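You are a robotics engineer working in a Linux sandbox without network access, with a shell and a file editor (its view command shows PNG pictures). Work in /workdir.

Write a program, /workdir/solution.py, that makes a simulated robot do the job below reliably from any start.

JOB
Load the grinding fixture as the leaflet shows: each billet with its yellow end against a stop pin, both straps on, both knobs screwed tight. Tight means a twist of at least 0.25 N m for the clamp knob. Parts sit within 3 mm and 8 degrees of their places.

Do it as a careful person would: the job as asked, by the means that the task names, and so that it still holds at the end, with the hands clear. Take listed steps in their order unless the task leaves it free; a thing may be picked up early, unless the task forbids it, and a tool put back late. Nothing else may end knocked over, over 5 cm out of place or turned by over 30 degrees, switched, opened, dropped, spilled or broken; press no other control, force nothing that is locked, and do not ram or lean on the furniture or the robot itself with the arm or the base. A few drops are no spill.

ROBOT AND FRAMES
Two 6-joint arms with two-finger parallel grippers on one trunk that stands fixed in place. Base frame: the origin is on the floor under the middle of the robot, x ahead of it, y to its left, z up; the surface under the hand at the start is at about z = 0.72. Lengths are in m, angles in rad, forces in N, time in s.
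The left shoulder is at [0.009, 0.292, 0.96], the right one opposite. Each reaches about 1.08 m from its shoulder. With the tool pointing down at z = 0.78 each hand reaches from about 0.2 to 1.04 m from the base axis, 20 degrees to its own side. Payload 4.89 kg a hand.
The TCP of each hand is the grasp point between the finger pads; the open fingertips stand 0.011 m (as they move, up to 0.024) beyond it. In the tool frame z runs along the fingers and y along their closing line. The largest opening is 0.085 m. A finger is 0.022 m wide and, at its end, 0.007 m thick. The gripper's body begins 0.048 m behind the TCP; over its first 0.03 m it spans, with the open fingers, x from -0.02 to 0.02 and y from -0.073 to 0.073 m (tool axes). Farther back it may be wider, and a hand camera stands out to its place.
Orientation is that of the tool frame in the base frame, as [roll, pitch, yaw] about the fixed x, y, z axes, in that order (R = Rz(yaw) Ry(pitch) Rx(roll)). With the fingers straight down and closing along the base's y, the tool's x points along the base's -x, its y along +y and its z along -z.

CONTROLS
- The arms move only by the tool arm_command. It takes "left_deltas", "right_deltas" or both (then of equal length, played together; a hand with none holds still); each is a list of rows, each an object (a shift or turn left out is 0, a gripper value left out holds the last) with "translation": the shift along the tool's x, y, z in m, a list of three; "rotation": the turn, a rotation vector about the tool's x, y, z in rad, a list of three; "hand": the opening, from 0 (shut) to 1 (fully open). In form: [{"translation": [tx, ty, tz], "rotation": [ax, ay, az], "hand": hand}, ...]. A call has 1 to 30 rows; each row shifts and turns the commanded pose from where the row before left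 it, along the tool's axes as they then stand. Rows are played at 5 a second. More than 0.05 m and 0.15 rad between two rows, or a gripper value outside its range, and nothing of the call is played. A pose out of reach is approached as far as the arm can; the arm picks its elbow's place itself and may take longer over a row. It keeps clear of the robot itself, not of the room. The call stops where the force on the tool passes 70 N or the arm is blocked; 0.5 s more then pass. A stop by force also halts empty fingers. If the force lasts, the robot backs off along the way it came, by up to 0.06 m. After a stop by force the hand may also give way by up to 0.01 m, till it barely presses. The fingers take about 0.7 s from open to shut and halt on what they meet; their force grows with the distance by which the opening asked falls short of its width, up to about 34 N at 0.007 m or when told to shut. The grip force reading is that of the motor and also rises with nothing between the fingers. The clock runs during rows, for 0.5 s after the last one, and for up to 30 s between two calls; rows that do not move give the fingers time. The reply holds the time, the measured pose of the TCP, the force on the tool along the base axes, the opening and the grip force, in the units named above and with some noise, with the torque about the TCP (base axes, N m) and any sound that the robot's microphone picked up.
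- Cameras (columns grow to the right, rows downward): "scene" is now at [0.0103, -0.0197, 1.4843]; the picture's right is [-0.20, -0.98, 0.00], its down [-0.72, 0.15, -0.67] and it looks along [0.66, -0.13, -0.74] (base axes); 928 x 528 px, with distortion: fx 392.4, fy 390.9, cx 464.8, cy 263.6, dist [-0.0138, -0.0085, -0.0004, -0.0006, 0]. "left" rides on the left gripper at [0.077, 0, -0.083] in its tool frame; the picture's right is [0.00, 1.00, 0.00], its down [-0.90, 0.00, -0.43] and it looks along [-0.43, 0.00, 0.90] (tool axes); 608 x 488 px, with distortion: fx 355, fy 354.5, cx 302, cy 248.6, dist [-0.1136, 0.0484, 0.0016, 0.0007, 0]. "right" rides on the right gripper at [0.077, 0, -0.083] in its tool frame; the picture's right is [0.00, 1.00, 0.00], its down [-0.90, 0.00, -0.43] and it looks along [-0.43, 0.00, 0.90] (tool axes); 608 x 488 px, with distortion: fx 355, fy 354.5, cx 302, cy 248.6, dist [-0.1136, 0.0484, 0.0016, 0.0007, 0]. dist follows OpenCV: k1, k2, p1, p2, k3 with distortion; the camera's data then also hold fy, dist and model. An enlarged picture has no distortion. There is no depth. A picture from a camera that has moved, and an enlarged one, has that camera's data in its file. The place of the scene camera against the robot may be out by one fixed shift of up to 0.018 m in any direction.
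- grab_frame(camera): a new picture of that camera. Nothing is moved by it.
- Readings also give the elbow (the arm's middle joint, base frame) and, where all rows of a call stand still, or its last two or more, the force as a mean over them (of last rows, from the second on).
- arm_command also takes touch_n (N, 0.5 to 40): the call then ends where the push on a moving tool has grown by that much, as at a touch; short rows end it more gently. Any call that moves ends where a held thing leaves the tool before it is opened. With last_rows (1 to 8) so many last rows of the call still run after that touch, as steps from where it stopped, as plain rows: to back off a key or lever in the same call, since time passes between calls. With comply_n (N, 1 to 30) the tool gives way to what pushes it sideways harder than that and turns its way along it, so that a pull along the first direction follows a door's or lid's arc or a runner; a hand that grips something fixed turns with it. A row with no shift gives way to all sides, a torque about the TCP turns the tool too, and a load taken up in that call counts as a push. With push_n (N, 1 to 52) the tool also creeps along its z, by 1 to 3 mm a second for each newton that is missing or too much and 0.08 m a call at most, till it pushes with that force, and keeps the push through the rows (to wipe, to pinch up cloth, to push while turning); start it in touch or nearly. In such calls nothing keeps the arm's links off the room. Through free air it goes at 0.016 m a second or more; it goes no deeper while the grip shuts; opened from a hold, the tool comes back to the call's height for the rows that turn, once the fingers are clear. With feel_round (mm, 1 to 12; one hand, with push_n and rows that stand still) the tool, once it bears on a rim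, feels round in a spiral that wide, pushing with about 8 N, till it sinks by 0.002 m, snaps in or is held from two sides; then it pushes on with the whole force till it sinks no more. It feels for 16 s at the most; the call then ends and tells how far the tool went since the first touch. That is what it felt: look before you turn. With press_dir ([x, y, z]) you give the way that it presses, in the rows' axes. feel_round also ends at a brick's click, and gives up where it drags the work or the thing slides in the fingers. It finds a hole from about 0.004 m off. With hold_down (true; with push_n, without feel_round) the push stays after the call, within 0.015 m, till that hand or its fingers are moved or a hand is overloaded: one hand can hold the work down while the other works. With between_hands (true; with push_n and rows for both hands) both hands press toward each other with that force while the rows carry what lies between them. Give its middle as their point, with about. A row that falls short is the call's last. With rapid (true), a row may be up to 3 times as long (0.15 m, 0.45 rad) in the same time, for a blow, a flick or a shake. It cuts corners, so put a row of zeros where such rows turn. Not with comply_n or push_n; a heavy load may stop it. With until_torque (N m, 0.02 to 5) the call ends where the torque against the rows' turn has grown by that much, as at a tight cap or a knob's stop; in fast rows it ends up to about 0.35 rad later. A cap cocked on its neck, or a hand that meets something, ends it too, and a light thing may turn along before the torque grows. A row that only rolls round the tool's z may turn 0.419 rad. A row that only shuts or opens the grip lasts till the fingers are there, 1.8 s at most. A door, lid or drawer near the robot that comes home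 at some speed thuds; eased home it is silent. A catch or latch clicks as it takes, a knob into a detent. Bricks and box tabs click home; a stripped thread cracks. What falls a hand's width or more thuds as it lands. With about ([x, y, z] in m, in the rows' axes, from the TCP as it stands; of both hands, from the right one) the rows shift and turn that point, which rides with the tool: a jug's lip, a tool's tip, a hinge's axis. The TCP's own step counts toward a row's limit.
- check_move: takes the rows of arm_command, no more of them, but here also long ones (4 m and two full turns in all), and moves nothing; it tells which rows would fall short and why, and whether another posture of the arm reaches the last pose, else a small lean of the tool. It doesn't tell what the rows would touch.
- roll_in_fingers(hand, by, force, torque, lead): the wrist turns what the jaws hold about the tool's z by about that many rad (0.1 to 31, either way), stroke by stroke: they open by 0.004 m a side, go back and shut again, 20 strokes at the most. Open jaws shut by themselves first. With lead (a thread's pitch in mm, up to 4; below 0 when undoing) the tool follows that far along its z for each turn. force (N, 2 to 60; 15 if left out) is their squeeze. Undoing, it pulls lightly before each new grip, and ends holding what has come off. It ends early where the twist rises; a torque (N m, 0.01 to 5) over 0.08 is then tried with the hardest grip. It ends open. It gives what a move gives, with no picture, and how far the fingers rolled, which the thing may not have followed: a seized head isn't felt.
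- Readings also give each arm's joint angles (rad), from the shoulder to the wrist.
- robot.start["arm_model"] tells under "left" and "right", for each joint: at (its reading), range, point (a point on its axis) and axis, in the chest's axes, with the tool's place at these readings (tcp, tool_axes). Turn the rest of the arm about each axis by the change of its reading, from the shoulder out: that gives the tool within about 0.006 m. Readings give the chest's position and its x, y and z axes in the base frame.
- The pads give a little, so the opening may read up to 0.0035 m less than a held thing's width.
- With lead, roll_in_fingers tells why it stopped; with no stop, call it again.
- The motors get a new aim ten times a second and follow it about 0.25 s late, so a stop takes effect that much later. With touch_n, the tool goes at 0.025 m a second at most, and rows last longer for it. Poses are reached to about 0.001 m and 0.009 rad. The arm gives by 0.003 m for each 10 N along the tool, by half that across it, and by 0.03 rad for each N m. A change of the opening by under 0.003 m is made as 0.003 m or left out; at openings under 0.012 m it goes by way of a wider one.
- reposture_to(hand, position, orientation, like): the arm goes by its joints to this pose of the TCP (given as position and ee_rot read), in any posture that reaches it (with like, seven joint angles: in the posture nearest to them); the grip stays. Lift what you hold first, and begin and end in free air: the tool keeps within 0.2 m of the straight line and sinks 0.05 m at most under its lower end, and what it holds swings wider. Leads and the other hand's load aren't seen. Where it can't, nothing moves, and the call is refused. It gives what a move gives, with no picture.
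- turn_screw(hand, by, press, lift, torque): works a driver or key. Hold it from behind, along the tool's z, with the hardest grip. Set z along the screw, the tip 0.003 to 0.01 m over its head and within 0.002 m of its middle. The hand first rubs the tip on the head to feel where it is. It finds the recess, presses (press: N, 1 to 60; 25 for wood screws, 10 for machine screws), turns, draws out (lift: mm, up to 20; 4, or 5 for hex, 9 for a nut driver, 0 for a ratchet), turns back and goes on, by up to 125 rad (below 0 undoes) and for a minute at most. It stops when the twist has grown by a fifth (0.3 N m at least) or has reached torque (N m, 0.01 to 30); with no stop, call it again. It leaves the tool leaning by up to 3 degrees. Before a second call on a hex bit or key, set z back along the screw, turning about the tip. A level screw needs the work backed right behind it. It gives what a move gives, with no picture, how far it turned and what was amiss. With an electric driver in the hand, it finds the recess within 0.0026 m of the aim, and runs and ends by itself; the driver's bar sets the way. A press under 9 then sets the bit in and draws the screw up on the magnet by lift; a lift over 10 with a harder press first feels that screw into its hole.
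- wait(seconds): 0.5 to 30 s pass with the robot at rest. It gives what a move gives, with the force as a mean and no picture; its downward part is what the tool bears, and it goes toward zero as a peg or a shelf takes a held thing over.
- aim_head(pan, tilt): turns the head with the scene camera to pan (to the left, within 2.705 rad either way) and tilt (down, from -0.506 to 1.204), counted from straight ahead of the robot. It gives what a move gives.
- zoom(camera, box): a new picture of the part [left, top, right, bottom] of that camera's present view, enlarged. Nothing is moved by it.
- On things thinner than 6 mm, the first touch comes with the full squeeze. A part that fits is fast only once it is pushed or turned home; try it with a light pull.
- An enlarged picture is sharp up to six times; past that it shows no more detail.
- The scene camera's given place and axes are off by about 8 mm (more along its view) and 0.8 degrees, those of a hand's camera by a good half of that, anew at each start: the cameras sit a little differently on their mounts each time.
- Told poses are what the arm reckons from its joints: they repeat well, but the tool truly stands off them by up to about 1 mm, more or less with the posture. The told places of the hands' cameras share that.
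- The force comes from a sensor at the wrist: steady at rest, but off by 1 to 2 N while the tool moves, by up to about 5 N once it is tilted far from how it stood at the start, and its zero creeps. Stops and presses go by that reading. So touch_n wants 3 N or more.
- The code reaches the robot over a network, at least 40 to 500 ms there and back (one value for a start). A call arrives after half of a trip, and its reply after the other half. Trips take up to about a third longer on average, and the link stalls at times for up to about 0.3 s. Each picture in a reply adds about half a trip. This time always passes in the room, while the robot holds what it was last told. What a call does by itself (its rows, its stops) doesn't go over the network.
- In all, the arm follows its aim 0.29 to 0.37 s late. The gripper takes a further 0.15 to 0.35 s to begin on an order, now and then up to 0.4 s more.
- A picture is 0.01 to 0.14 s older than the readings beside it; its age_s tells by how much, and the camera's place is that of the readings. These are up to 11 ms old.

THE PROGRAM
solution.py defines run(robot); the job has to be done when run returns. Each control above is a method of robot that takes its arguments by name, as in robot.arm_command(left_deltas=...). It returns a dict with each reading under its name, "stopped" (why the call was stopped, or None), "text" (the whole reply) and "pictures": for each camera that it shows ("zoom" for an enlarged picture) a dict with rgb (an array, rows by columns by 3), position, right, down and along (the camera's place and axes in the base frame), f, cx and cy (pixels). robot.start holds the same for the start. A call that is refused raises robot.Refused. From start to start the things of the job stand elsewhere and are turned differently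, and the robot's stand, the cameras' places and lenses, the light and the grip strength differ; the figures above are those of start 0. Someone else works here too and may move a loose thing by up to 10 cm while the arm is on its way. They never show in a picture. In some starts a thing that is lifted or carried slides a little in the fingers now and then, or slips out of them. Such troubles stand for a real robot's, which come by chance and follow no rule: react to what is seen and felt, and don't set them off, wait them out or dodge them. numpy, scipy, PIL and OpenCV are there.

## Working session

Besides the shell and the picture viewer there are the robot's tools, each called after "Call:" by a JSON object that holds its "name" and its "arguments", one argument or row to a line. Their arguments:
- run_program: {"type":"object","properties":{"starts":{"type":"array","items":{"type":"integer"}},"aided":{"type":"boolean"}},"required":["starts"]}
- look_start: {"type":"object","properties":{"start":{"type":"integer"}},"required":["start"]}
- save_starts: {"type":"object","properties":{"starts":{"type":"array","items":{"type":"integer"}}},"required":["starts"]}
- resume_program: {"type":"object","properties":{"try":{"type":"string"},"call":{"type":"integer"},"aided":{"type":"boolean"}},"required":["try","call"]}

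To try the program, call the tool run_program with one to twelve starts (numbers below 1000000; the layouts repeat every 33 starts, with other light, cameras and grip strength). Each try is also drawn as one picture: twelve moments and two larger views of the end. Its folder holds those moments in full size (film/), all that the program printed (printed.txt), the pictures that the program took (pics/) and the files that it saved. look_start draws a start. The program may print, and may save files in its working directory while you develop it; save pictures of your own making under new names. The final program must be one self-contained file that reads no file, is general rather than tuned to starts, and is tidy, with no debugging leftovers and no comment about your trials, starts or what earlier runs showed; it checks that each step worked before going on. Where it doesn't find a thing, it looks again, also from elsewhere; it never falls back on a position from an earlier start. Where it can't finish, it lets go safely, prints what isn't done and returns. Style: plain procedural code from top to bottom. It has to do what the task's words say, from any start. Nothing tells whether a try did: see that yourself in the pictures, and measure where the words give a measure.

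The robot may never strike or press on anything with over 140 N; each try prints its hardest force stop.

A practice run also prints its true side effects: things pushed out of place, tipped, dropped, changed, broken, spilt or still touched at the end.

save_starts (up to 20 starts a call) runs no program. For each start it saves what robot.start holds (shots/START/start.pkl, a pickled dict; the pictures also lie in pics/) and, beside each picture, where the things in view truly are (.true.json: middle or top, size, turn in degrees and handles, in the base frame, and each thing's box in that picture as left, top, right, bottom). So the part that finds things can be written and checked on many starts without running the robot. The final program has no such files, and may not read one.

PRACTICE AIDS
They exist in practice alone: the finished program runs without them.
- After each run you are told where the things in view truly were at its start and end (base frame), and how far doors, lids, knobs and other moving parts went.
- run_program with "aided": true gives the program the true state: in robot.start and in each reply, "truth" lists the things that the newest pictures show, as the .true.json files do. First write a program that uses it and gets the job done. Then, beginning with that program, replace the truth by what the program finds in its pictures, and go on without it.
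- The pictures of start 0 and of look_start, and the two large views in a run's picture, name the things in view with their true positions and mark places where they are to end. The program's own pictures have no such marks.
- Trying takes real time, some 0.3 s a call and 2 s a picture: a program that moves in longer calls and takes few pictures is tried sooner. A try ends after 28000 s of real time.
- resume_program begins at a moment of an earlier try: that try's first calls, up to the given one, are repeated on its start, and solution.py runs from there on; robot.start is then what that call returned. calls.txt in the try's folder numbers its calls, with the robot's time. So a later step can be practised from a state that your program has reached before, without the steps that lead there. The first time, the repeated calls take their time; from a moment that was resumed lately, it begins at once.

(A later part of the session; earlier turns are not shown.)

```bash
cd /workdir/dev && cat p2b_parts.py
```

```text
# ---------------------------------------------------------------- the four kinds of parts

def fingertip(opening):
    """How far the fingers end beyond the TCP."""
    return np.interp(opening, [0.012, 0.034, 0.051, 0.068, 0.085],
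                     [0.0249, 0.0237, 0.0213, 0.0175, 0.0115])


def grips_at(point, depth, width, heading, tilts, cost=0.0, seats=0.35, skew=0.0):
    """Grips, in the part's frame, whose fingers reach the depth beyond the point.

    A skew grip comes in askew and turns the part as it shuts. Grips that are tilted no more than
    seats may put the part in its place; the others only fetch it.
    """
    grips = []
    for tilt in tilts:
        settled = backed(tool_frame(point, heading, tilt), fingertip(width) - depth)
        askew = backed(tool_frame(point, heading + skew, tilt), fingertip(width) - depth)
        span = width / np.cos(skew) + 0.03 * np.tan(abs(skew))
        for spare, extra in ((0.018, 0.0), (0.009, 0.5)):
            grips.append(SimpleNamespace(
                pose=askew, settled=settled, width=width, seats=abs(tilt) <= seats,
                opening=min(span + spare, FULL_OPENING),
                cost=cost + extra + 2 * abs(tilt) + 6 * abs(skew)))
    return grips


def turns_about_z(count):
    return [frame(yaw=2 * np.pi * step / count) for step in range(count)]


def pin_kind():
    body = np.vstack([circle(radius, z) for radius, z in
                      ((0.005, -0.021), (0.006, -0.02), (0.006, 0.02), (0.005, 0.021))])
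    return SimpleNamespace(
        name="stop pin", colour="yellow", step=0, play=0.003, pieces={"yellow": body},
        boxes=[(0, (-0.006, 0.006), (-0.006, 0.006), (-0.021, 0.021))],
        rests=[(np.eye(4), 0), (frame(pitch=np.pi / 2), np.pi)],
        alike=np.array([flip @ turn for turn in turns_about_z(24)
                        for flip in (np.eye(4), frame(pitch=np.pi))]),
        grips=grips_at((0, 0, 0.0115), 0.0095, 0.012, 0, (0, -0.33, 0.33, 0.7))
        + grips_at((0, 0, -0.005), -0.0046, 0.012, 0, (-np.pi / 4, np.pi / 4), 2.0)
        + grips_at((0, 0, 0), 0.003, 0.012, 0, [np.pi / 2]),
        places=[frame([x, HOLE_Y, 0.027]) for x in LANES], entry=0.014, seated=0.003,
        floor=PLATE_TOP)


def billet_kind():
    rounding = circle(0.004)[:, [0, 2, 1]]
    body, end = [(corners([-0.0125, 0.0125], ys, [-0.0125, 0.0125])[:, None] + rounding)
                 .reshape(-1, 3) for ys in ((-0.035, 0.021), (0.021, 0.035))]
    tilts, grips = (0, -0.33, 0.33, -0.55, 0.55, -0.78, 0.78, 0.95), []
    for heading in (-np.pi / 2, np.pi / 2):
        for skew in (0, -0.2, 0.2):
            grips += grips_at((0, 0, 0.006), 0.0105, 0.07, heading + np.pi / 2, tilts,
                              1 + 15 * abs(skew), -1, skew)
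        grips += grips_at((0, 0, 0.006), 0.0105, 0.033, heading, tilts, 0.0, -1)
        for y in (-0.0165, 0.0165):
            grips += grips_at((0, y, 0.006), 0.0105, 0.033, heading, tilts, 0.25,
                              0.35 if y < 0 else -1)
            for skew in np.outer([0.2, 0.4, 0.6, 0.8], [-1, 1]).ravel():
                grips += grips_at((0, y, 0.006), 0.0105, 0.033, heading, tilts[3:], 0.25, -1, skew)
    return SimpleNamespace(
        name="billet", colour="yellow", step=1, play=0.0028, pieces={"yellow": end, "dark": body},
        boxes=[(0, (-0.0165, 0.0165), (-0.035, 0.035), (-0.0165, 0.0165))],
        rests=[(np.eye(4), 2 * np.pi)],
        alike=np.array([frame(pitch=step * np.pi / 2) for step in range(4)]), grips=grips,
        places=[frame([x, HOLE_Y - 0.041, 0.0365]) for x in LANES], entry=0.008, seated=0.002,
        floor=0.0)


def strap_kind():
    bar = (-0.047, 0.047), (-0.013, 0.013), (-0.004, 0.01)
    lug = (-0.014, 0.014), (-0.013, 0.013), (-0.01, -0.004)
    return SimpleNamespace(
        name="strap", colour="blue", step=2, play=0.0035, pieces={"blue": corners(*bar)}, boxes=[(0, *bar), (0, *lug)],
        rests=[(np.eye(4), np.pi)], alike=np.array(turns_about_z(2)),
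        grips=[grip for x in (0, -0.015, 0.015) for grip in
               grips_at((x, 0, 0.0045), 0.0055, 0.026, 0, (0, -0.33, 0.33, 0.6), 50 * abs(x))],
        places=[frame([x, 0, 0.057]) for x in STUDS], entry=0.0347, seated=0.0045, floor=0.0)


def knob_kind():
    lobe = np.vstack([circle(radius, z) for radius, z in
                      ((0.0024, 0.0), (0.0036, 0.003), (0.0036, 0.0102), (0.0022, 0.013))])
    return SimpleNamespace(
        name="knob", colour="red", step=3, play=0.004, pieces={"red": (circle(0.017, 0, 6)[:, None] + lobe).reshape(-1, 3)},
        boxes=[(step * np.pi / 3, (-0.02, 0.02), (-0.007, 0.007), (-0.013, 0.013))
               for step in range(3)],
        rests=[(np.eye(4), np.pi / 3)], alike=np.array(turns_about_z(24)),
        grips=grips_at((0, 0, 0.007), 0.006, 0.041, 0, (0, -0.33, 0.33, 0.6), seats=0.0),
        places=[frame([x, 0, 0.089]) for x in STUDS], entry=0.0057, seated=0.002, floor=0.0)


PIN, BILLET, STRAP, KNOB = KINDS = pin_kind(), billet_kind(), strap_kind(), knob_kind()


def part_at(kind, pose, floor=0.0):
    """A part; what it has below the floor, a height over the bench, is hidden in a hole."""
    return SimpleNamespace(kind=kind, pose=pose, floor=floor, place=None)


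def is_upright(part):
    return part.pose[2, 2] > 0.9


def body_of(kind):
    """Points all over the part's boxes, in its own frame."""
    return np.vstack([apply(frame(yaw=yaw), corners(*[
        np.linspace(low, high, 2 + int((high - low) / 0.013)) for low, high in limits]))
        for yaw, *limits in kind.boxes])


def shown_points(part, points):
    points = apply(part.pose, points)
    return np.c_[points[:, :2], np.maximum(points[:, 2], BENCH_Z + part.floor - 0.001)]


# ---------------------------------------------------------------- seeing the parts

def hull_of(view, points):
    """Those of the points that make up their outline in the view, in order."""
    pixels = project(view, points).astype(np.float32)
    return points[cv2.convexHull(pixels, returnPoints=False).ravel()]


def paint(image, view, points, value, origin=(0, 0)):
    points = points[apply(inverse(camera_pose(view)), points)[:, 2] > 0.02]
    if len(points):
        pixels = project(view, hull_of(view, points)) - origin
        cv2.fillConvexPoly(image, np.round(16 * pixels).astype(np.int32), value, shift=4)


def filled_in(points):
    """Four corners, given in order, as a grid of points between them."""
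    a, b = np.meshgrid(*[np.linspace(0, 1, 30)] * 2)
    return (points[0] + a.reshape(-1, 1) * (points[1] - points[0])
            + b.reshape(-1, 1) * (points[3] - points[0]))


def read_colours(view):
    """Give the view a shade and a mask for each colour, and the region where parts can show."""
    view.usable = np.zeros(view.rgb.shape[:2], np.uint8)
    area = corners(*[np.linspace(*span, 30) for span in WORK_AREA], [0, 0.04])
    paint(view.usable, view, apply(S.fixture, area), 1)
    bench = view.rgb[view.usable > 0]
    bench = np.median(bench[bench.sum(axis=1) >= np.percentile(bench.sum(axis=1), 35)], axis=0)
    rgb = cv2.GaussianBlur((view.rgb / bench).astype(np.float32), (0, 0), 0.7)
    red, green, blue = rgb.transpose(2, 0, 1)
    wide = np.ones((int(0.07 * view.f / max(camera_pose(view)[2, 3] - BENCH_Z, 0.1)),) * 2)
    bright = np.minimum(rgb.mean(axis=2), 1.0)
    bright /= np.maximum(cv2.morphologyEx(bright, cv2.MORPH_CLOSE, wide), 0.45)
    yellow = cv2.morphologyEx(np.maximum(green - blue, 0) / (red + 0.15), cv2.MORPH_TOPHAT, wide)
    levels = {"yellow": yellow - 0.19, "blue": (blue - red) / (blue + 0.15) - 0.24,
              "red": (red - green - np.abs(green - blue)) / (red + 0.15) - 0.22}
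    view.shades = {colour: np.minimum(level, 0.22) for colour, level in levels.items()}
    view.shades["dark"] = -bright
    levels["dark"] = np.minimum(0.56 - bright, -np.max(list(levels.values()), axis=0))
    view.masks = {colour: np.clip(0.5 + level / 0.16, 0, 1) for colour, level in levels.items()}
    paint(view.usable, view, apply(S.leaflet, filled_in(LEAFLET_FACE) + (0, 0.004, 0.008)), 0)
    if view.camera in ARMS:
        for piece in finger_pieces(view.opening):
            for side in (-1, 1):
                paint(view.usable, view, apply(view.tool, piece * [1, side, 1]), 0)
    return view


def outline(view, part):
    """Points along the part's outline, their outward normals in the picture, and their colours."""
    ring = hull_of(view, shown_points(part, np.vstack(list(part.kind.pieces.values()))))
    ring = np.vstack([ring, ring[:1]])
    along = np.diff(project(view, ring), axis=0)
    run = np.r_[0, np.cumsum(np.linalg.norm(along, axis=1))]
    marks = np.linspace(0, run[-1], 100, endpoint=False)
    points = np.array([np.interp(marks, run, values) for values in ring.T]).T
    along = along[np.searchsorted(run, marks, "right") - 1]
    colours = list(part.kind.pieces)
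    return (points, along[:, ::-1] * [1, -1] / np.linalg.norm(along, axis=1, keepdims=True),
            np.where(apply(inverse(part.pose), points)[:, 1] > 0.021, colours[0], colours[-1]))


def fit_part(view, part, spread, others, axes=None, reach=0.004):
    """Fit a part's pose to its outline.

    spread says how far it may shift along, and turn about, the axes (else upright ones through
    its middle). The other parts and what stands on the bench may hide some of it. The result's
    share says how much of the outline fits, its fill how much has the right colour inside.
    """
    axes = frame(part.pose[:3, 3]) if axes is None else axes
    held, values, hiding = inverse(axes) @ part.pose, np.zeros(7), solids(others)
    scale = pixels_per_metre(view, part.pose[:3, 3])
    if part.kind is PIN and is_upright(part):
        spread = spread * [1, 1, 1, 1, 1, 0]

    def pose_of(v):
        return axes @ nudge(v[:6] * spread) @ held

    def misses(v):
        placed = project(view, apply(pose_of(v) @ inverse(part.pose), points[found]))
        return ((placed - marks[found]) * normals[found]).sum(axis=1) + 0.3 * v[6]

    def costs(v):
        miss, usual = misses(v), max(0.7, width * scale / 4)
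        return np.append(0.5 * miss / (1 + (miss / usual) ** 2) ** 0.4, v)

    for width in (reach, reach, reach / 2, 0.001, 0.001):
        part = part_at(part.kind, pose_of(values), part.floor)
        points, normals, colours = outline(view, part)
        pixels = project(view, points)
        sight = camera_pose(view)[:3, 3] - points
        sight /= np.linalg.norm(sight, axis=1, keepdims=True)
        sight = points + np.arange(0.004, 0.09, 0.003)[:, None, None] * sight
        seen = (distance_to(sight, hiding).min(axis=0) > 0) & in_picture(view, pixels)
        seen &= sample(view.usable, pixels + 2 * normals) > 0
        found, marks = np.zeros(len(points), bool), pixels.copy()
        for colour in part.kind.pieces:
            mine = colours == colour
            found[mine], marks[mine] = find_edges(view.shades[colour], pixels[mine], normals[mine],
                                                  -np.ones(mine.sum()), max(width * scale, 2), 0.04)
        found &= seen
        values = least_squares(costs, values).x
    result = part_at(part.kind, pose_of(values), part.floor)
    result.share = (np.abs(misses(values)) < max(1.2, 0.0007 * scale)).sum() / max(seen.sum(), 35)
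    inside = (pixels - 0.0015 * scale * normals)[seen & (colours == part.kind.colour)]
    result.fill = np.append(sample(view.masks[part.kind.colour], inside), [result.share] * 3).mean()
    return result


def evidence(part):
    """How much speaks for a fitted part, from 0 to 1."""
    return (part.share + part.fill) / 2


def match(view, masks, part, slack):
    """Slide the part's silhouette over the masks; gives the best score and the part moved there."""
    pieces = {colour: shown_points(part, points) for colour, points in part.kind.pieces.items()}
    pixels = project(view, np.vstack(list(pieces.values())))
    rim = int(0.004 * pixels_per_metre(view, part.pose[:3, 3])) + 3
    origin = np.floor(pixels.min(axis=0)).astype(int) - rim
    size = np.ceil(pixels.max(axis=0)).astype(int) + rim - origin
    labels = np.zeros(size[::-1], np.uint8)
    eye = camera_pose(view)[:3, 3]
    colours = sorted(pieces, key=lambda colour: -np.linalg.norm(pieces[colour].mean(axis=0) - eye))
    for label, colour in enumerate(colours, 1):
        paint(labels, view, pieces[colour], label, origin)
    outside = cv2.distanceTransform((labels == 0).astype(np.uint8), cv2.DIST_L2, 3)

    def cover(colour, region):
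        window = cv2.getRectSubPix(masks[colour], size + 2 * slack, origin + (size - 1) / 2)
        return cv2.matchTemplate(window, np.float32(region / (region.sum() + 1)), cv2.TM_CCORR)

    fills = np.array([cover(colour, labels == label) for label, colour in enumerate(colours, 1)])
    score = (fills.min(axis=0) + fills.mean(axis=0)) / 2
    for colour in colours:
        score -= cover(colour, (outside > 0.4 * rim) & (outside < rim)) * (
            0.7 if colour == part.kind.colour else 0.2)
    row, column = np.unravel_index(score.argmax(), score.shape)
    centre = part.pose[:3, 3]
    moved = at_height(view, project(view, centre) + (column - slack, row - slack), centre[2])
    return score[row, column], part_at(part.kind, shifted(part.pose, moved - centre), part.floor)


def resting_parts(view, kind, pixel, supports):
    """The ways in which a part could rest with its first colour at that pixel."""
    found = []
    for level in (0.0, PLATE_TOP, RIB_TOP, 0.047, 0.053, 0.067):
        if distance_to(at_height(view, pixel, BENCH_Z + level), supports) > 0.03:
            continue
        for rest, period in kind.rests:
            height = BENCH_Z + level - apply(rest, body_of(kind))[:, 2].min()
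            for yaw in np.arange(0, period + 1e-6, np.pi / 18):
                pose = frame((0, 0, height), yaw) @ rest
                middle = apply(pose, kind.pieces[kind.colour].mean(axis=0))
                pose = shifted(pose, at_height(view, pixel, middle[2]) - middle)
                if distance_to(apply(pose, body_of(kind)), supports).min() < 0.005:
                    found.append(part_at(kind, pose))
    if kind is PIN:
        pose = frame(at_height(view, pixel, BENCH_Z + 0.031) - 0.006 * UP)
        if (np.abs(apply(inverse(S.rack), pose[:3, 3])[:2]) < (0.085, 0.011)).all():
            found.append(part_at(PIN, pose, RACK_TOP))
    return found


def likelihood(score, part, supports):
    """A match's score, less where the part would hover or cut into things, more where upright."""
    gap = distance_to(shown_points(part, body_of(part.kind)), supports).min()
    return score + 0.12 * is_upright(part) - 0.5 * (part.pose[2, 3] - BENCH_Z) - 40 * abs(gap)


def explain(view, masks, part):
    """Make the masks undecided where the part is: it accounts for its colours and hides others."""
    region = np.zeros_like(view.usable)
    paint(region, view, shown_points(part, 1.15 * body_of(part.kind)), 1)
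    for colour, mask in masks.items():
        mask[(region > 0) & ((mask < 0.3) | (colour in part.kind.pieces))] = 0.3


def find_parts(view, others, kinds):
    """The loose parts of those kinds that the view shows beside the others."""
    masks = {colour: np.where(view.usable, mask, np.float32(0.3))
             for colour, mask in view.masks.items()}
    for part in others:
        explain(view, masks, part)
    found = []
    for kind in kinds[::-1]:
        untried = np.ones_like(view.usable)
        for _ in range(12):
            blobs = (masks[kind.colour] > 0.5) * untried
            count, labels, stats, centres = cv2.connectedComponentsWithStats(blobs)
            if count < 2:
                break
            label = 1 + stats[1:, 4].argmax()
            scale = pixels_per_metre(view, at_height(view, centres[label], BENCH_Z))
            if stats[label, 4] < (0.009 * scale) ** 2:
                break
            supports = solids(others + found, studs=False)
            matches = [match(view, masks, part, int(stats[label, 2:4].max() / 3) + 3)
                       for part in resting_parts(view, kind, centres[label], supports)]
            matches.sort(key=lambda item: -likelihood(*item, supports))
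            fits = [(score, fit_part(view, part, RESTING, others + found))
                    for score, part in matches[:4]]
            score, part = max(fits, key=lambda fit: likelihood(*fit, supports) + evidence(fit[1]))
            if score > 0.4 and part.share < 0.75:
                leaning = fit_part(view, part, LEANING, others + found)
                part = leaning if leaning.share > part.share + 0.15 else part
            part.score = score
            if score > 0.4 and evidence(part) > 0.6:
                found.append(part)
                explain(view, masks, part)
            else:
                untried[labels == label] = 0
    return found
```

```bash
cd /workdir/dev && cat p3_arms.py
```

```text
# ---------------------------------------------------------------- reach and room

def arm_state(arm, poses):
    """For tool poses: the stretch of the arm, the roll of its last joint, and its wrist joints."""
    side = 1 if arm == "left" else -1
    shoulder = SHOULDERS[arm]
    across, along = poses[..., :3, 0], poses[..., :3, 2]
    sixth = poses[..., :3, 3] - 0.242 * along
    out = (sixth - shoulder) @ [1, 1j, 0]
    heading = np.angle(out) + side * np.arcsin(np.minimum(0.134 / np.abs(out), 1))
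    hinge = np.stack([-np.sin(heading), np.cos(heading), np.zeros_like(heading)], axis=-1)
    link = np.cross(along, hinge)
    link /= np.linalg.norm(link, axis=-1, keepdims=True)
    fifth = sixth - 0.1 * link
    fourth = fifth + side * 0.127 * hinge
    roll = np.arctan2((np.cross(across, link) * along).sum(axis=-1), -(link * across).sum(axis=-1))
    return SimpleNamespace(stretch=np.linalg.norm(fourth - shoulder, axis=-1), roll=roll,
                           wrist=np.stack([sixth, fifth, fourth, 0.8 * fourth + 0.2 * shoulder], -2))


def within_reach(arm, poses):
    state = arm_state(arm, poses)
    return (state.stretch < 0.808) & (state.stretch > 0.3) & (np.abs(state.roll) < 2.88)


def finger_pieces(opening):
    """Points on one finger's pad, its back, and its links, in the tool's frame."""
    half, tip = opening / 2, fingertip(opening)
    return [
        corners([-0.011, 0, 0.011], [half, half + 0.007], tip - np.array([0, 0.012, 0.025, 0.037])),
        corners([-0.0075, 0.0075], half + np.array([0.007, 0.0135]), tip - np.r_[0.006, 0.018, 0.03]),
        corners([-0.0135, 0, 0.0135], half + np.array([0.002, 0.016, 0.03]), tip - np.r_[0.042, 0.055])]


def hand_points(opening):
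    """Points on the outside of fingers, gripper and camera, in the tool's frame."""
    palm = corners([-0.02, 0, 0.02], [0.006, 0.02, 0.035, opening / 2 + 0.03], [-0.048, -0.078])
    side = np.vstack([*finger_pieces(opening), palm])
    return np.vstack([side, side * [1, -1, 1],
                      *[circle(0.04, z, 12) for z in (-0.08, -0.12, -0.16, -0.2)],
                      corners([0.067, 0.093], [-0.013, 0, 0.013], [-0.084, -0.11]),
                      corners([-0.054], [-0.02, 0, 0.02], [-0.08, -0.12])])


def riding(poses, points):
    return points @ poses[:, :3, :3].transpose(0, 2, 1) + poses[:, None, :3, 3]


def hand_room(arm, poses, opening, boxes):
    """For each tool pose, the least distance from the hand and the wrist to the boxes."""
    return np.minimum(distance_to(riding(poses, hand_points(opening)), boxes).min(axis=1),
                      distance_to(arm_state(arm, poses).wrist, boxes).min(axis=1) - WRIST_RADIUS)


def least_heights(arm, poses, points, boxes, room):
    """For each tool pose, the height at which the wrist and the tool's points clear the boxes."""
    wrist = lift_over(arm_state(arm, poses).wrist, boxes, room + WRIST_RADIUS).max(axis=1)
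    lift = np.maximum(lift_over(riding(poses, points), boxes, room).max(axis=1), wrist)
    return np.minimum(poses[:, 2, 3] + lift, CEILING)


# ---------------------------------------------------------------- moving

def tool_pose(arm):
    roll, pitch, yaw = S.reply[arm + "_ee_rot"]
    return frame(S.reply[arm + "_position"], yaw, pitch, roll)


def width_of(arm):
    return S.reply[arm + "_width"]


def note(arm, reply, aim=None):
    """Keep a reply's readings, and the commanded pose where the tool has really got to it."""
    S.reply, S.aim[arm] = reply, aim
    here = tool_pose(arm)
    if aim is None or distance_between(aim, here) > 0.0012 or angle_between(aim, here) > 0.012:
        S.aim[arm] = here
    return reply["stopped"]


def path_between(arm, start, goal, step=0.04):
    """Poses on a line, drawn in where the arm is too short, turning as the last joint allows."""
    turn = wrapped(yaw_of(goal) - yaw_of(start))
    roll = arm_state(arm, goal).roll - arm_state(arm, start).roll
    turn -= 2 * np.pi * np.round((turn + roll) / (2 * np.pi))
    lean = Rotation.from_matrix((inverse(start) @ frame(yaw=-turn) @ goal)[:3, :3]).as_rotvec()
    count = int(max(distance_between(start, goal) / step,
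                    (abs(turn) + np.linalg.norm(lean)) / 0.14)) + 1
    path = []
    for share in np.arange(1, count + 1) / count:
        pose = frame(yaw=turn * share) @ start @ nudge(np.r_[0, 0, 0, lean * share])
        pose[:3, 3] = start[:3, 3] + share * (goal[:3, 3] - start[:3, 3])
        while arm_state(arm, pose).stretch > 0.812:
            pose[:2, 3] += 0.002 * (SHOULDERS[arm] - pose[:3, 3])[:2]
        path.append(pose)
    return path


def follow(arm, path, opening=None, **options):
    """Move the tool through the poses; gives the reason for a stop, or None."""
    rows = []
    for before, pose in zip([S.aim[arm]] + path, path):
        step = inverse(before) @ pose
        rows.append({"translation": step[:3, 3].tolist(),
                     "rotation": Rotation.from_matrix(step[:3, :3]).as_rotvec().tolist()})
    if opening is not None:
        rows[0]["hand"] = min(opening / FULL_OPENING, 1.0)
    for first in range(0, len(rows), 30):
        reply = S.robot.arm_command(**{arm + "_deltas": rows[first:first + 30]}, **options)
        if reply["stopped"]:
            break
    return note(arm, reply, None if reply["stopped"] or "push_n" in options else path[-1])


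def go(arm, *goals, step=0.04, opening=None):
    """Move through free air, in straight lines from goal to goal."""
    path = [pose for start, goal in zip((S.aim[arm],) + goals, goals)
            for pose in path_between(arm, start, goal, step)]
    stopped = follow(arm, path, opening)
    if stopped or distance_between(tool_pose(arm), goals[-1]) > 0.012:
        raise Trouble(f"the {arm} hand didn't get where it should ({stopped})")


def go_gently(arm, goal, touch=4.0, step=0.004):
    """Move slowly, up to a touch; tells how far short of the goal the tool has stayed."""
    follow(arm, path_between(arm, S.aim[arm], goal, step), touch_n=touch)
    return distance_between(tool_pose(arm), goal)


def set_fingers(arm, opening):
    rows = [{"hand": opening / FULL_OPENING}]
    note(arm, S.robot.arm_command(**{arm + "_deltas": rows}), S.aim[arm])
    return width_of(arm)


def raised(pose, height):
    return shifted(pose, UP * max(height - pose[2, 3], 0))


def travel(arm, goal, opening):
    """Take an empty hand up, across and down to a pose over the bench."""
    start = S.aim[arm]
    path = np.array([start] + path_between(arm, start, goal, 0.01))
    points = hand_points(max(opening, width_of(arm)))
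    height = least_heights(arm, path, points, solids(S.parts), 0.025).max()
    go(arm, raised(start, height), raised(goal, height), goal, opening=opening)


def low_route(arm, goal, points, boxes):
    """A way to the goal that stays close over the bench, going round things rather than over them.

    The lower a part is carried, the less far it falls if it slips out of the fingers.
    """
    start, best, best_cost = S.aim[arm], None, np.inf
    direct = path_between(arm, start, goal, 0.015)
    bends = apply(S.fixture, corners(np.arange(-0.35, 0.4, 0.05), np.arange(-0.17, 0.12, 0.04), [0]))
    bends = np.vstack([direct[len(direct) // 2][:2, 3], bends[:, :2]])
    legs = np.linalg.norm(bends[:, None] - [start[:2, 3], goal[:2, 3]], axis=2) + 1e-6
    for index in np.argsort(legs.sum(axis=1))[:40]:
        bend = direct[int((len(direct) - 1) * legs[index, 0] / legs[index].sum())].copy()
        bend[:2, 3] = bends[index]
        path = np.array([start] + path_between(arm, start, bend, 0.015)
                        + path_between(arm, bend, goal, 0.015))
        path[:, 2, 3] = maximum_filter1d(least_heights(arm, path, points, boxes, 0.012), 3)
        path = np.array([start, *path, goal])
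        steps = np.linalg.norm(np.diff(path[:, :3, 3], axis=0), axis=1)
        falls = riding(path, points)[:, :, 2].min(axis=1) - BENCH_Z
        cost = steps @ (falls[1:] + falls[:-1] + 0.01) + (arm_state(arm, path).stretch < 0.28).any()
        if cost < best_cost:
            best, best_cost = path[1:], cost
    return best


def park(arm):
    """Take an empty hand up and aside, out of the head camera's view of the bench."""
    goal = tool_frame(PARKING[arm], np.pi)
    if distance_between(S.aim[arm], goal) > 0.01:
        if S.fixture is None:
            go(arm, raised(S.aim[arm], goal[2, 3]), goal)
        else:
            travel(arm, goal, width_of(arm))


# ---------------------------------------------------------------- looking

def look(camera, box=None):
    height, width = S.robot.start["pictures"][camera]["rgb"].shape[:2]
    box = np.clip((0, 0, width, height) if box is None else box, 0, [width, height] * 2)
    reply = S.robot.zoom(camera=camera, box=[int(edge) for edge in box])
    view = view_of(camera, reply["pictures"]["zoom"])
    if camera in ARMS:
        view.tool, view.opening = tool_pose(camera), width_of(camera)
    return view


def look_at(points):
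    """An enlarged picture, by the head camera, of the region that holds the points."""
    pixels = project(S.overview, points)
    return look("scene", np.r_[pixels.min(axis=0) - 8, pixels.max(axis=0) + 8])


def viewpoints(arm, point, distance, count):
    """Poses, as unlike as can be, from which the hand's camera looks at the point."""
    found = []
    for tilt in (0.0, -0.3, 0.3):
        for yaw in np.arange(0, 2 * np.pi, np.pi / 12):
            pose = tool_frame((0, 0, 0), yaw, tilt)
            found.append(shifted(pose, point - apply(pose, CAMERA_AT + distance * CAMERA_ALONG)))
    found = np.array(found)
    found = found[within_reach(arm, found) & (np.abs(arm_state(arm, found).roll) < 1.9)
                  & (hand_room(arm, found, FULL_OPENING, solids(S.parts)) > 0.04)]
    chosen = sorted(found, key=lambda pose: abs(arm_state(arm, pose).roll) - 9 * pose[2, 3])[:1]
    while 0 < len(chosen) < count:
        chosen.append(max(found, key=lambda pose: min(angle_between(pose, c) for c in chosen)))
    return sorted(chosen, key=lambda pose: arm_state(arm, pose).roll)


def find_fixture():
    """Find the fixture, the leaflet and the pin rack with the head camera."""
    for pan, tilt in ((0.0, 0.85), (0.4, 0.8), (-0.4, 0.8)):
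        S.reply = S.robot.aim_head(pan=pan, tilt=tilt)
        S.overview = look("scene")
        middle = at_height(S.overview, S.overview.centre, BENCH_Z)
        view = look_at(middle + corners([-0.2, 0.4], [-0.45, 0.45], [0]))
        guess = seek_fixture(view, middle + (0.08, 0, 0), 0.5, np.radians(np.arange(-177, -1, 3)))
        closer = look_at(apply(guess, FIXTURE_BOUNDS))
        pose, mount, share = fit_fixture([closer], [guess], [0.03, 0.03, 0.0005, 0.1])
        if share > 0.55:
            S.fixture, S.mount["scene"] = pose, mount
            return closer
    raise Trouble("the fixture wasn't found")


def find_neighbours():
    view = look_at(apply(S.fixture, corners([-0.4, 0.4], [0.0, 0.4], [0, 0.27])))
    S.leaflet = seek_bright_face(view, LEAFLET_FACE, S.fixture @ frame([0, 0.19, 0]),
                                 (0.16, 0.1, 0.3))
    S.rack = seek_bright_face(view, RACK_FACE, S.fixture @ frame([0.26, 0.08, 0]),
                              (0.06, 0.06, 0.0))


def calibrate(arm):
    """Measure the hand camera's place on its mount, and the fixture as this arm reckons it."""
    centre = apply(S.fixture, [0, 0.02, PLATE_TOP])
    for distance in (0.27, 0.32, 0.36):
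        views, guesses = [], []
        for pose in viewpoints(arm, centre, distance, 5):
            travel(arm, pose, FULL_OPENING)
            views.append(look(arm))
            guesses.append(seek_fixture(views[-1], centre, 0.2,
                                        yaw_of(S.fixture) + np.arange(-3, 4) * 0.02))
        if views:
            pose, mount, share = fit_fixture(views, guesses, [0.03, 0.03, 0.0005, 0.1])
            if share > 0.45:
                S.fixture_for[arm], S.mount[arm] = pose, mount
                return
    raise Trouble(f"the {arm} camera didn't make out the fixture")


def set_up():
    for arm in ARMS:
        park(arm)
    view = find_fixture()
    seeming = S.fixture
    find_neighbours()
    for arm in ARMS:
        calibrate(arm)
        park(arm)
    S.fixture = S.fixture_for["right"]
    _, S.mount["scene"], _ = fit_fixture([view], [seeming], [1e-5] * 4, S.fixture)
    find_neighbours()
```

```bash
cd /workdir/dev && cat p4_plan.py p5_job.py
```

```text
# ---------------------------------------------------------------- planning

def reach_costs(arm, poses):
    """What each tool pose costs: more near a limit or where it has failed, infinite if unusable."""
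    state = arm_state(arm, poses)
    costs = 0.25 * np.abs(state.roll) + 30 * np.maximum(state.stretch - 0.78, 0)
    for failed in S.failed_poses:
        difference = (poses - failed) * [0.05, 0.05, 0.05, 1]
        costs += 1.0 * (np.linalg.norm(difference, axis=(-2, -1)) < 0.015)
    usable = within_reach(arm, poses) & within_reach(arm, shifted(poses, 0.05 * UP))
    usable &= (poses[..., 2, 2] < -0.55) & (np.abs(poses[..., 2, 1]) < 0.3)
    return np.where(usable, costs, np.inf)


def best_pose(arm, poses, opening, boxes, extra=0.0):
    """The cost and the index of the cheapest of the poses that leave the hand room."""
    costs = reach_costs(arm, poses) + extra
    best = np.argsort(costs)[:min(24, np.isfinite(costs).sum())]
    if len(best) == 0:
        return np.inf, 0
    room = np.minimum(hand_room(arm, poses[best], opening, boxes),
                      hand_room(arm, backed(poses[best], 0.03), opening, boxes))
    costs = costs[best] + np.where(room > 0.0005, 200 * np.maximum(0.006 - room, 0), np.inf)
    return costs.min(), best[costs.argmin()]


def all_but(part):
    return [other for other in S.parts if other is not part]


def plan_pick(arm, part, grip):
    """The best way to take the part with that grip; hold is the part's pose in the tool's frame."""
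    poses = part.pose @ part.kind.alike @ grip.pose
    cost, index = best_pose(arm, poses, grip.opening, solids(all_but(part)))
    return SimpleNamespace(cost=cost + grip.cost, arm=arm, part=part, grip=grip, pick=poses[index],
                           hold=inverse(part.kind.alike[index] @ grip.settled))


def plan_put(plan, targets, place=None, extra=0.0):
    """The plan, completed by the cheapest of the targets: a place in the fixture, or free spots."""
    poses = (targets[:, None] @ plan.part.kind.alike).reshape(-1, 4, 4)
    cost, index = best_pose(plan.arm, poses @ inverse(plan.hold), plan.grip.width + RELEASE,
                            solids(all_but(plan.part)),
                            np.repeat(extra, len(poses) // np.size(extra)))
    return SimpleNamespace(**{**vars(plan), "cost": plan.cost + cost, "target": poses[index],
                              "place": place})


def plan_place(plan, place):
    return plan_put(plan, (S.fixture_for[plan.arm] @ plan.part.kind.places[place])[None], place)


def cheapest(plans):
    return min((plan for plan in plans if plan.cost < np.inf), key=lambda plan: plan.cost,
               default=None)


def free_spots(part):
    """Poses in which the part can rest on the open bench in front of the fixture."""
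    points = corners(np.arange(-0.3, 0.37, 0.03), [-0.17, -0.135, -0.1], [0])
    room = distance_to(apply(S.fixture, points), solids(all_but(part), bench=False))
    spots = []
    for rest, period in part.kind.rests:
        height = -apply(rest, body_of(part.kind))[:, 2].min()
        spots += [S.fixture @ frame(point + height * UP, yaw) @ rest for point in points[room > 0.065]
                  for yaw in np.arange(0, period + 1e-6, np.pi / 12)]
    return np.array(spots)


def onward_costs(part, spots, vacant):
    """For each spot, the cost of getting the part from there to one of the vacant places."""
    costs = np.full(len(spots), 8.0)
    for arm in ARMS:
        for grip in (grip for grip in part.kind.grips if grip.seats):
            held = SimpleNamespace(cost=grip.cost, arm=arm, part=part, grip=grip,
                                   hold=inverse(grip.settled))
            seating = min(plan_place(held, place).cost for place in vacant)
            fetching = reach_costs(arm, spots[:, None] @ part.kind.alike @ grip.pose).min(axis=1)
            costs = np.minimum(costs, seating + fetching)
    return costs


def make_plan(parts, vacant):
    """The best next move: a part straight to a vacant place, or else to a spot on the way."""
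    picks = [plan_pick(arm, part, grip) for part in parts for arm in ARMS
             for grip in part.kind.grips if grip.seats]
    best = cheapest(plan_place(pick, place) for pick in picks if pick.cost < np.inf
                    for place in vacant)
    if best is not None:
        return best
    for part in parts:
        spots = free_spots(part)
        extra = onward_costs(part, spots, vacant)
        extra += np.linalg.norm(spots[:, :3, 3] - part.pose[:3, 3], axis=1)
        for grip in sorted(part.kind.grips, key=lambda grip: grip.cost):
            if best is not None and grip.cost + extra.min() > best.cost:
                break
            picks = [plan_pick(arm, part, grip) for arm in ARMS]
            best = cheapest([plan_put(pick, spots, None, extra) for pick in picks
                             if pick.cost < np.inf] + [best] * (best is not None))
    return best


# ---------------------------------------------------------------- keeping track of the parts

def known(kind):
    return [part for part in S.parts if part.kind is kind]


def loose(kind):
    return [part for part in known(kind) if part.place is None]


def check_places(view, kind):
    """Add to the known parts those that the view shows in, or nearly in, the places of that kind."""
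    homes = [part_at(kind, S.fixture_for.get(view.camera, S.fixture) @ pose, kind.floor)
             for pose in kind.places]
    for place, home in enumerate(homes):
        if any(distance_between(part.pose, home.pose) < 0.03 for part in known(kind)):
            continue
        others = S.placed + homes[:place] + homes[place + 1:]
        if kind is PIN or kind is KNOB:
            part = fit_part(view, home, ON_AXIS, others, reach=0.008)
        else:
            part = max((fit_part(view, part_at(kind, home.pose @ frame([0, y, 0])), RESTING, others)
                        for y in (0, -0.007, -0.014)), key=evidence)
        if evidence(part) > 0.58:
            off = inverse(home.pose) @ part.pose
            if (np.hypot(*off[:2, 3]) < kind.play and -0.012 < off[2, 3] < 0.003
                    and (kind is KNOB or abs(yaw_of(off)) < 0.12)):
                part.place = place
            S.parts.append(part)


def search(kind):
    """Look with the hand cameras for parts that are still missing, first in the fixture."""
    for x, y in ((0, 0.03), (0, 0.12), (0.25, 0.1), (-0.25, 0.1), (0, -0.12), (0.3, -0.12),
                 (-0.3, -0.12), (0.3, 0.28), (-0.3, 0.28)):
        for arm in ARMS if x >= 0 else ARMS[::-1]:
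            for pose in viewpoints(arm, apply(S.fixture, [x, y, 0]), 0.32, 2):
                if len(known(kind)) < len(kind.places):
                    travel(arm, pose, FULL_OPENING)
                    view = read_colours(look(arm))
                    check_places(view, kind)
                    S.parts += [part for part in find_parts(view, S.parts, KINDS[kind.step:])
                                if evidence(part) > 0.7]
            park(arm)
        if loose(kind):
            return


def survey(kind, closely):
    """Find out where all parts are; closely, those of that kind are sought with the hands."""
    for arm in ARMS:
        park(arm)
    S.parts = list(S.placed)
    check_places(read_colours(look_at(apply(S.fixture, FIXTURE_BOUNDS))), kind)
    view = read_colours(look_at(apply(S.fixture, corners(*WORK_AREA, [0]))))
    S.parts += find_parts(view, S.parts, KINDS[kind.step:])
    if closely:
        S.parts = [part for part in S.parts if part.kind is not kind or part.place is not None]
    if len(known(kind)) < len(kind.places):
        search(kind)


def measure(arm, part):
    """Measure the part from close by; it may have been moved since it was last seen."""
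    view, others = read_colours(look(arm)), all_but(part)
    fits = [fit_part(view, part, RESTING, others)]
    if fits[0].share < 0.75 or distance_between(fits[0].pose, part.pose) > 0.005:
        fits += [found for found in find_parts(view, others, [part.kind])
                 if distance_between(found.pose, part.pose) < 0.03]
    seen = max(fits, key=evidence)
    if evidence(seen) < 0.6:
        raise Trouble(f"a {part.kind.name} is no longer where it was")
    S.parts = others + [seen]
    return seen


def measure_hold(plan):
    """Look at the part in the fingers, where it may have slid; tells whether it has slid far."""
    view = read_colours(look(plan.arm))
    pads = backed(view.tool, 0.01 - fingertip(plan.grip.width))
    expected, fits = view.tool @ plan.hold, []
    for drop, swing in SLIDES:
        slid = pads @ frame([0, 0, drop], pitch=swing) @ inverse(pads) @ expected
        fits.append(fit_part(view, part_at(plan.part.kind, slid), PINCHED, all_but(plan.part), pads))
        if fits[-1].share > 0.7:
            break
    seen = max(fits, key=evidence)
    shift, turn = distance_between(seen.pose, expected), angle_between(seen.pose, expected)
    if seen.share < 0.6 or (shift < 0.0012 and turn < 0.05):
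        return False
    plan.hold = inverse(view.tool) @ seen.pose
    return shift > 0.01 or turn > 0.2


# ---------------------------------------------------------------- handling one part

def is_held(plan):
    return abs(width_of(plan.arm) - plan.grip.width) < 0.004


def check_held(plan):
    if not is_held(plan):
        raise Trouble(f"the {plan.part.kind.name} isn't in the fingers")


def reach_for(plan, replan):
    """Bring the open fingers round the part; replan gives a new plan if it stands otherwise."""
    for _ in range(3):
        travel(plan.arm, backed(plan.pick, 0.07), plan.grip.opening)
        part = measure(plan.arm, plan.part)
        pick = part.pose @ inverse(plan.part.pose) @ plan.pick
        if distance_between(pick, plan.pick) < 0.005 and angle_between(pick, plan.pick) < 0.1:
            plan.part = part
            go(plan.arm, backed(pick, 0.03))
            if go_gently(plan.arm, pick) > 0.003:
                raise Trouble(f"the fingers met something on the way to a {part.kind.name}")
            return
        changed = replan(part)
        if changed is None:
            break
        if changed.arm != plan.arm:
            park(plan.arm)
        vars(plan).update(vars(changed))
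    raise Trouble(f"no grip was found on a {plan.part.kind.name}")


def goal_of(plan, y=0.0, z=0.0):
    """The tool's pose that puts the part at its target, shifted along the fixture's y and z."""
    return shifted(plan.target @ inverse(plan.hold), S.fixture[:3, :3] @ [0, y, z])


def offset_of(plan):
    """How far the part is from its target, along the fixture's axes."""
    return (tool_pose(plan.arm) - goal_of(plan))[:3, 3] @ S.fixture[:3, :3]


def carry(plan, goal):
    points = np.vstack([hand_points(plan.grip.width), apply(plan.hold, body_of(plan.part.kind))])
    go(plan.arm, *low_route(plan.arm, goal, points, solids(all_but(plan.part))), step=0.016)
    check_held(plan)


def lower(plan, y, feel):
    """Lower the part to its place, feeling round for the way in if it lands on a rim."""
    kind = plan.part.kind
    go(plan.arm, goal_of(plan, y, kind.entry + 0.005))
    go_gently(plan.arm, goal_of(plan, y, -0.004))
    check_held(plan)
    if offset_of(plan)[2] > kind.seated:
        down = -S.aim[plan.arm][2, :3]
        follow(plan.arm, [S.aim[plan.arm]] * 3, push_n=9, feel_round=feel, press_dir=down.tolist())
        check_held(plan)
    return offset_of(plan)[2] < kind.seated


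def slide_to_pin(plan):
    """Ease the billet off the plate, slide it along its lane to the pin, and set it down."""
    go(plan.arm, shifted(S.aim[plan.arm], 0.0015 * UP))
    for touch in (5.0, 14.0):
        beyond = shifted(S.aim[plan.arm], (0.008 - offset_of(plan)[1]) * S.fixture[:3, 1])
        go_gently(plan.arm, beyond, touch, step=0.001)
        if offset_of(plan)[1] > -0.002:
            break
    go_gently(plan.arm, shifted(S.aim[plan.arm], -0.004 * UP))


def put_in_place(plan):
    """Billets come in from the front, between the studs; the other parts come from above."""
    kind = plan.part.kind
    y, above = -0.004 if kind is BILLET else 0.0, kind.entry + 0.014
    carry(plan, goal_of(plan, -0.08 if kind is BILLET else 0.0, above))
    for feel in (4, 5, 6):
        if measure_hold(plan):
            raise Trouble(f"the {kind.name} has slid in the fingers")
        if go_gently(plan.arm, goal_of(plan, y, above), 7.0) > 0.004:
            raise Trouble(f"the {kind.name} met something on the way to its place")
        if lower(plan, y, feel):
            if kind is BILLET:
                slide_to_pin(plan)
            return
        go(plan.arm, shifted(S.aim[plan.arm], UP * (above - offset_of(plan)[2])), step=0.01)
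    raise Trouble(f"the {kind.name} didn't go into its place")


def put_on_bench(plan):
    carry(plan, goal_of(plan, z=0.02))
    measure_hold(plan)
    go(plan.arm, goal_of(plan, z=0.01))
    go_gently(plan.arm, goal_of(plan, z=-0.015))


def set_aside(plan):
    """Set the part in the fingers down on a free spot, or failing that on what lies below it."""
    spots = free_spots(plan.part)
    way = np.linalg.norm(spots[:, :3, 3] - tool_pose(plan.arm)[:3, 3], axis=1)
    aside = plan_put(plan, spots, None, way)
    try:
        if aside.cost < np.inf:
            put_on_bench(aside)
            return
    except Trouble as trouble:
        print("Setting it down here:", trouble)
    if is_held(plan):
        go_gently(plan.arm, shifted(S.aim[plan.arm], UP * (BENCH_Z - S.aim[plan.arm][2, 3])))


def screw_down(arm, place):
    """Turn the knob between the fingers down its stud until it is tight."""
    if place in S.tight:
        S.tight.remove(place)
        note(arm, S.robot.roll_in_fingers(hand=arm, by=-7, lead=-PITCH))
    for _ in range(5):
        stopped = note(arm, S.robot.roll_in_fingers(hand=arm, by=25, torque=TIGHT, lead=PITCH))
        if stopped and "torque asked for" in stopped:
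            S.tight.add(place)
            return
        if stopped:
            break
    raise Trouble(f"a knob didn't come tight ({stopped})")


def let_go(arm):
    """Open the fingers a little and draw the hand back along them."""
    set_fingers(arm, min(width_of(arm) + RELEASE, FULL_OPENING))
    go(arm, backed(S.aim[arm], 0.045), step=0.015)


def move_part(plan, vacant):
    """Carry out the plan. A part that won't go where it should is set down on the bench."""
    lifted = False
    try:
        reach_for(plan, lambda part: make_plan([part], vacant))
        set_fingers(plan.arm, 0.0)
        check_held(plan)
        lifted = True
        (put_on_bench if plan.place is None else put_in_place)(plan)
        lifted = False
        if plan.part.kind is KNOB and plan.place is not None:
            screw_down(plan.arm, plan.place)
    except Trouble:
        S.failed_poses.append(goal_of(plan) if lifted else plan.pick)
        if lifted and is_held(plan):
            set_aside(plan)
        raise
    finally:
        let_go(plan.arm)


def is_tight(knob):
    """A tight knob has taken the twist, and has come down its thread to the strap."""
    return knob.place in S.tight and knob.pose[2, 3] < BENCH_Z + KNOB.places[0][2, 3] - 0.006


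def tighten(knob):
    """Take hold again of a knob that is on its stud; one that jammed is first turned back."""
    def replan(part):
        return cheapest(plan_pick(arm, part, grip) for arm in ARMS for grip in KNOB.grips
                        if grip.seats)

    plan = replan(knob)
    if plan is None:
        raise Trouble("a knob on its stud is out of reach")
    try:
        reach_for(plan, replan)
        screw_down(plan.arm, knob.place)
    finally:
        let_go(plan.arm)


# ---------------------------------------------------------------- the job

def load(kind):
    """Fill the places of one kind, and look after each move whether it has worked."""
    failures = 0
    for _ in range(3 * len(kind.places) + 10):
        try:
            survey(kind, closely=failures % 3 == 2)
            filled = {part.place: part for part in known(kind) if part.place is not None}
            vacant = [place for place in range(len(kind.places)) if place not in filled]
            slack = [part for part in filled.values() if kind is KNOB and not is_tight(part)]
            if slack:
                tighten(slack[0])
            elif vacant:
                plan = make_plan(loose(kind), vacant)
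                if plan is None:
                    raise Trouble(f"no {kind.name} was found within reach")
                move_part(plan, vacant)
            else:
                S.placed += filled.values()
                return
            failures = 0
        except Trouble as trouble:
            print("Trying again:", trouble)
            failures += 1
    raise Trouble(f"not every {kind.name} is in its place")


def run(robot):
    S.robot, S.reply, S.fixture, S.fixture_for = robot, robot.start, None, {}
    S.aim = {arm: tool_pose(arm) for arm in ARMS}
    S.mount = {camera: np.zeros(6) for camera in ARMS + ("scene",)}
    S.parts, S.placed, S.failed_poses, S.tight = [], [], [], set()
    to_do = list(KINDS)
    try:
        set_up()
        while to_do:
            load(to_do[0])
            to_do.pop(0)
        print("The fixture is loaded and both knobs are tight.")
    except (Trouble, robot.Refused) as trouble:
        print(f"Stopped: {trouble}. Not done:", ", ".join(kind.name + "s" for kind in to_do))
```

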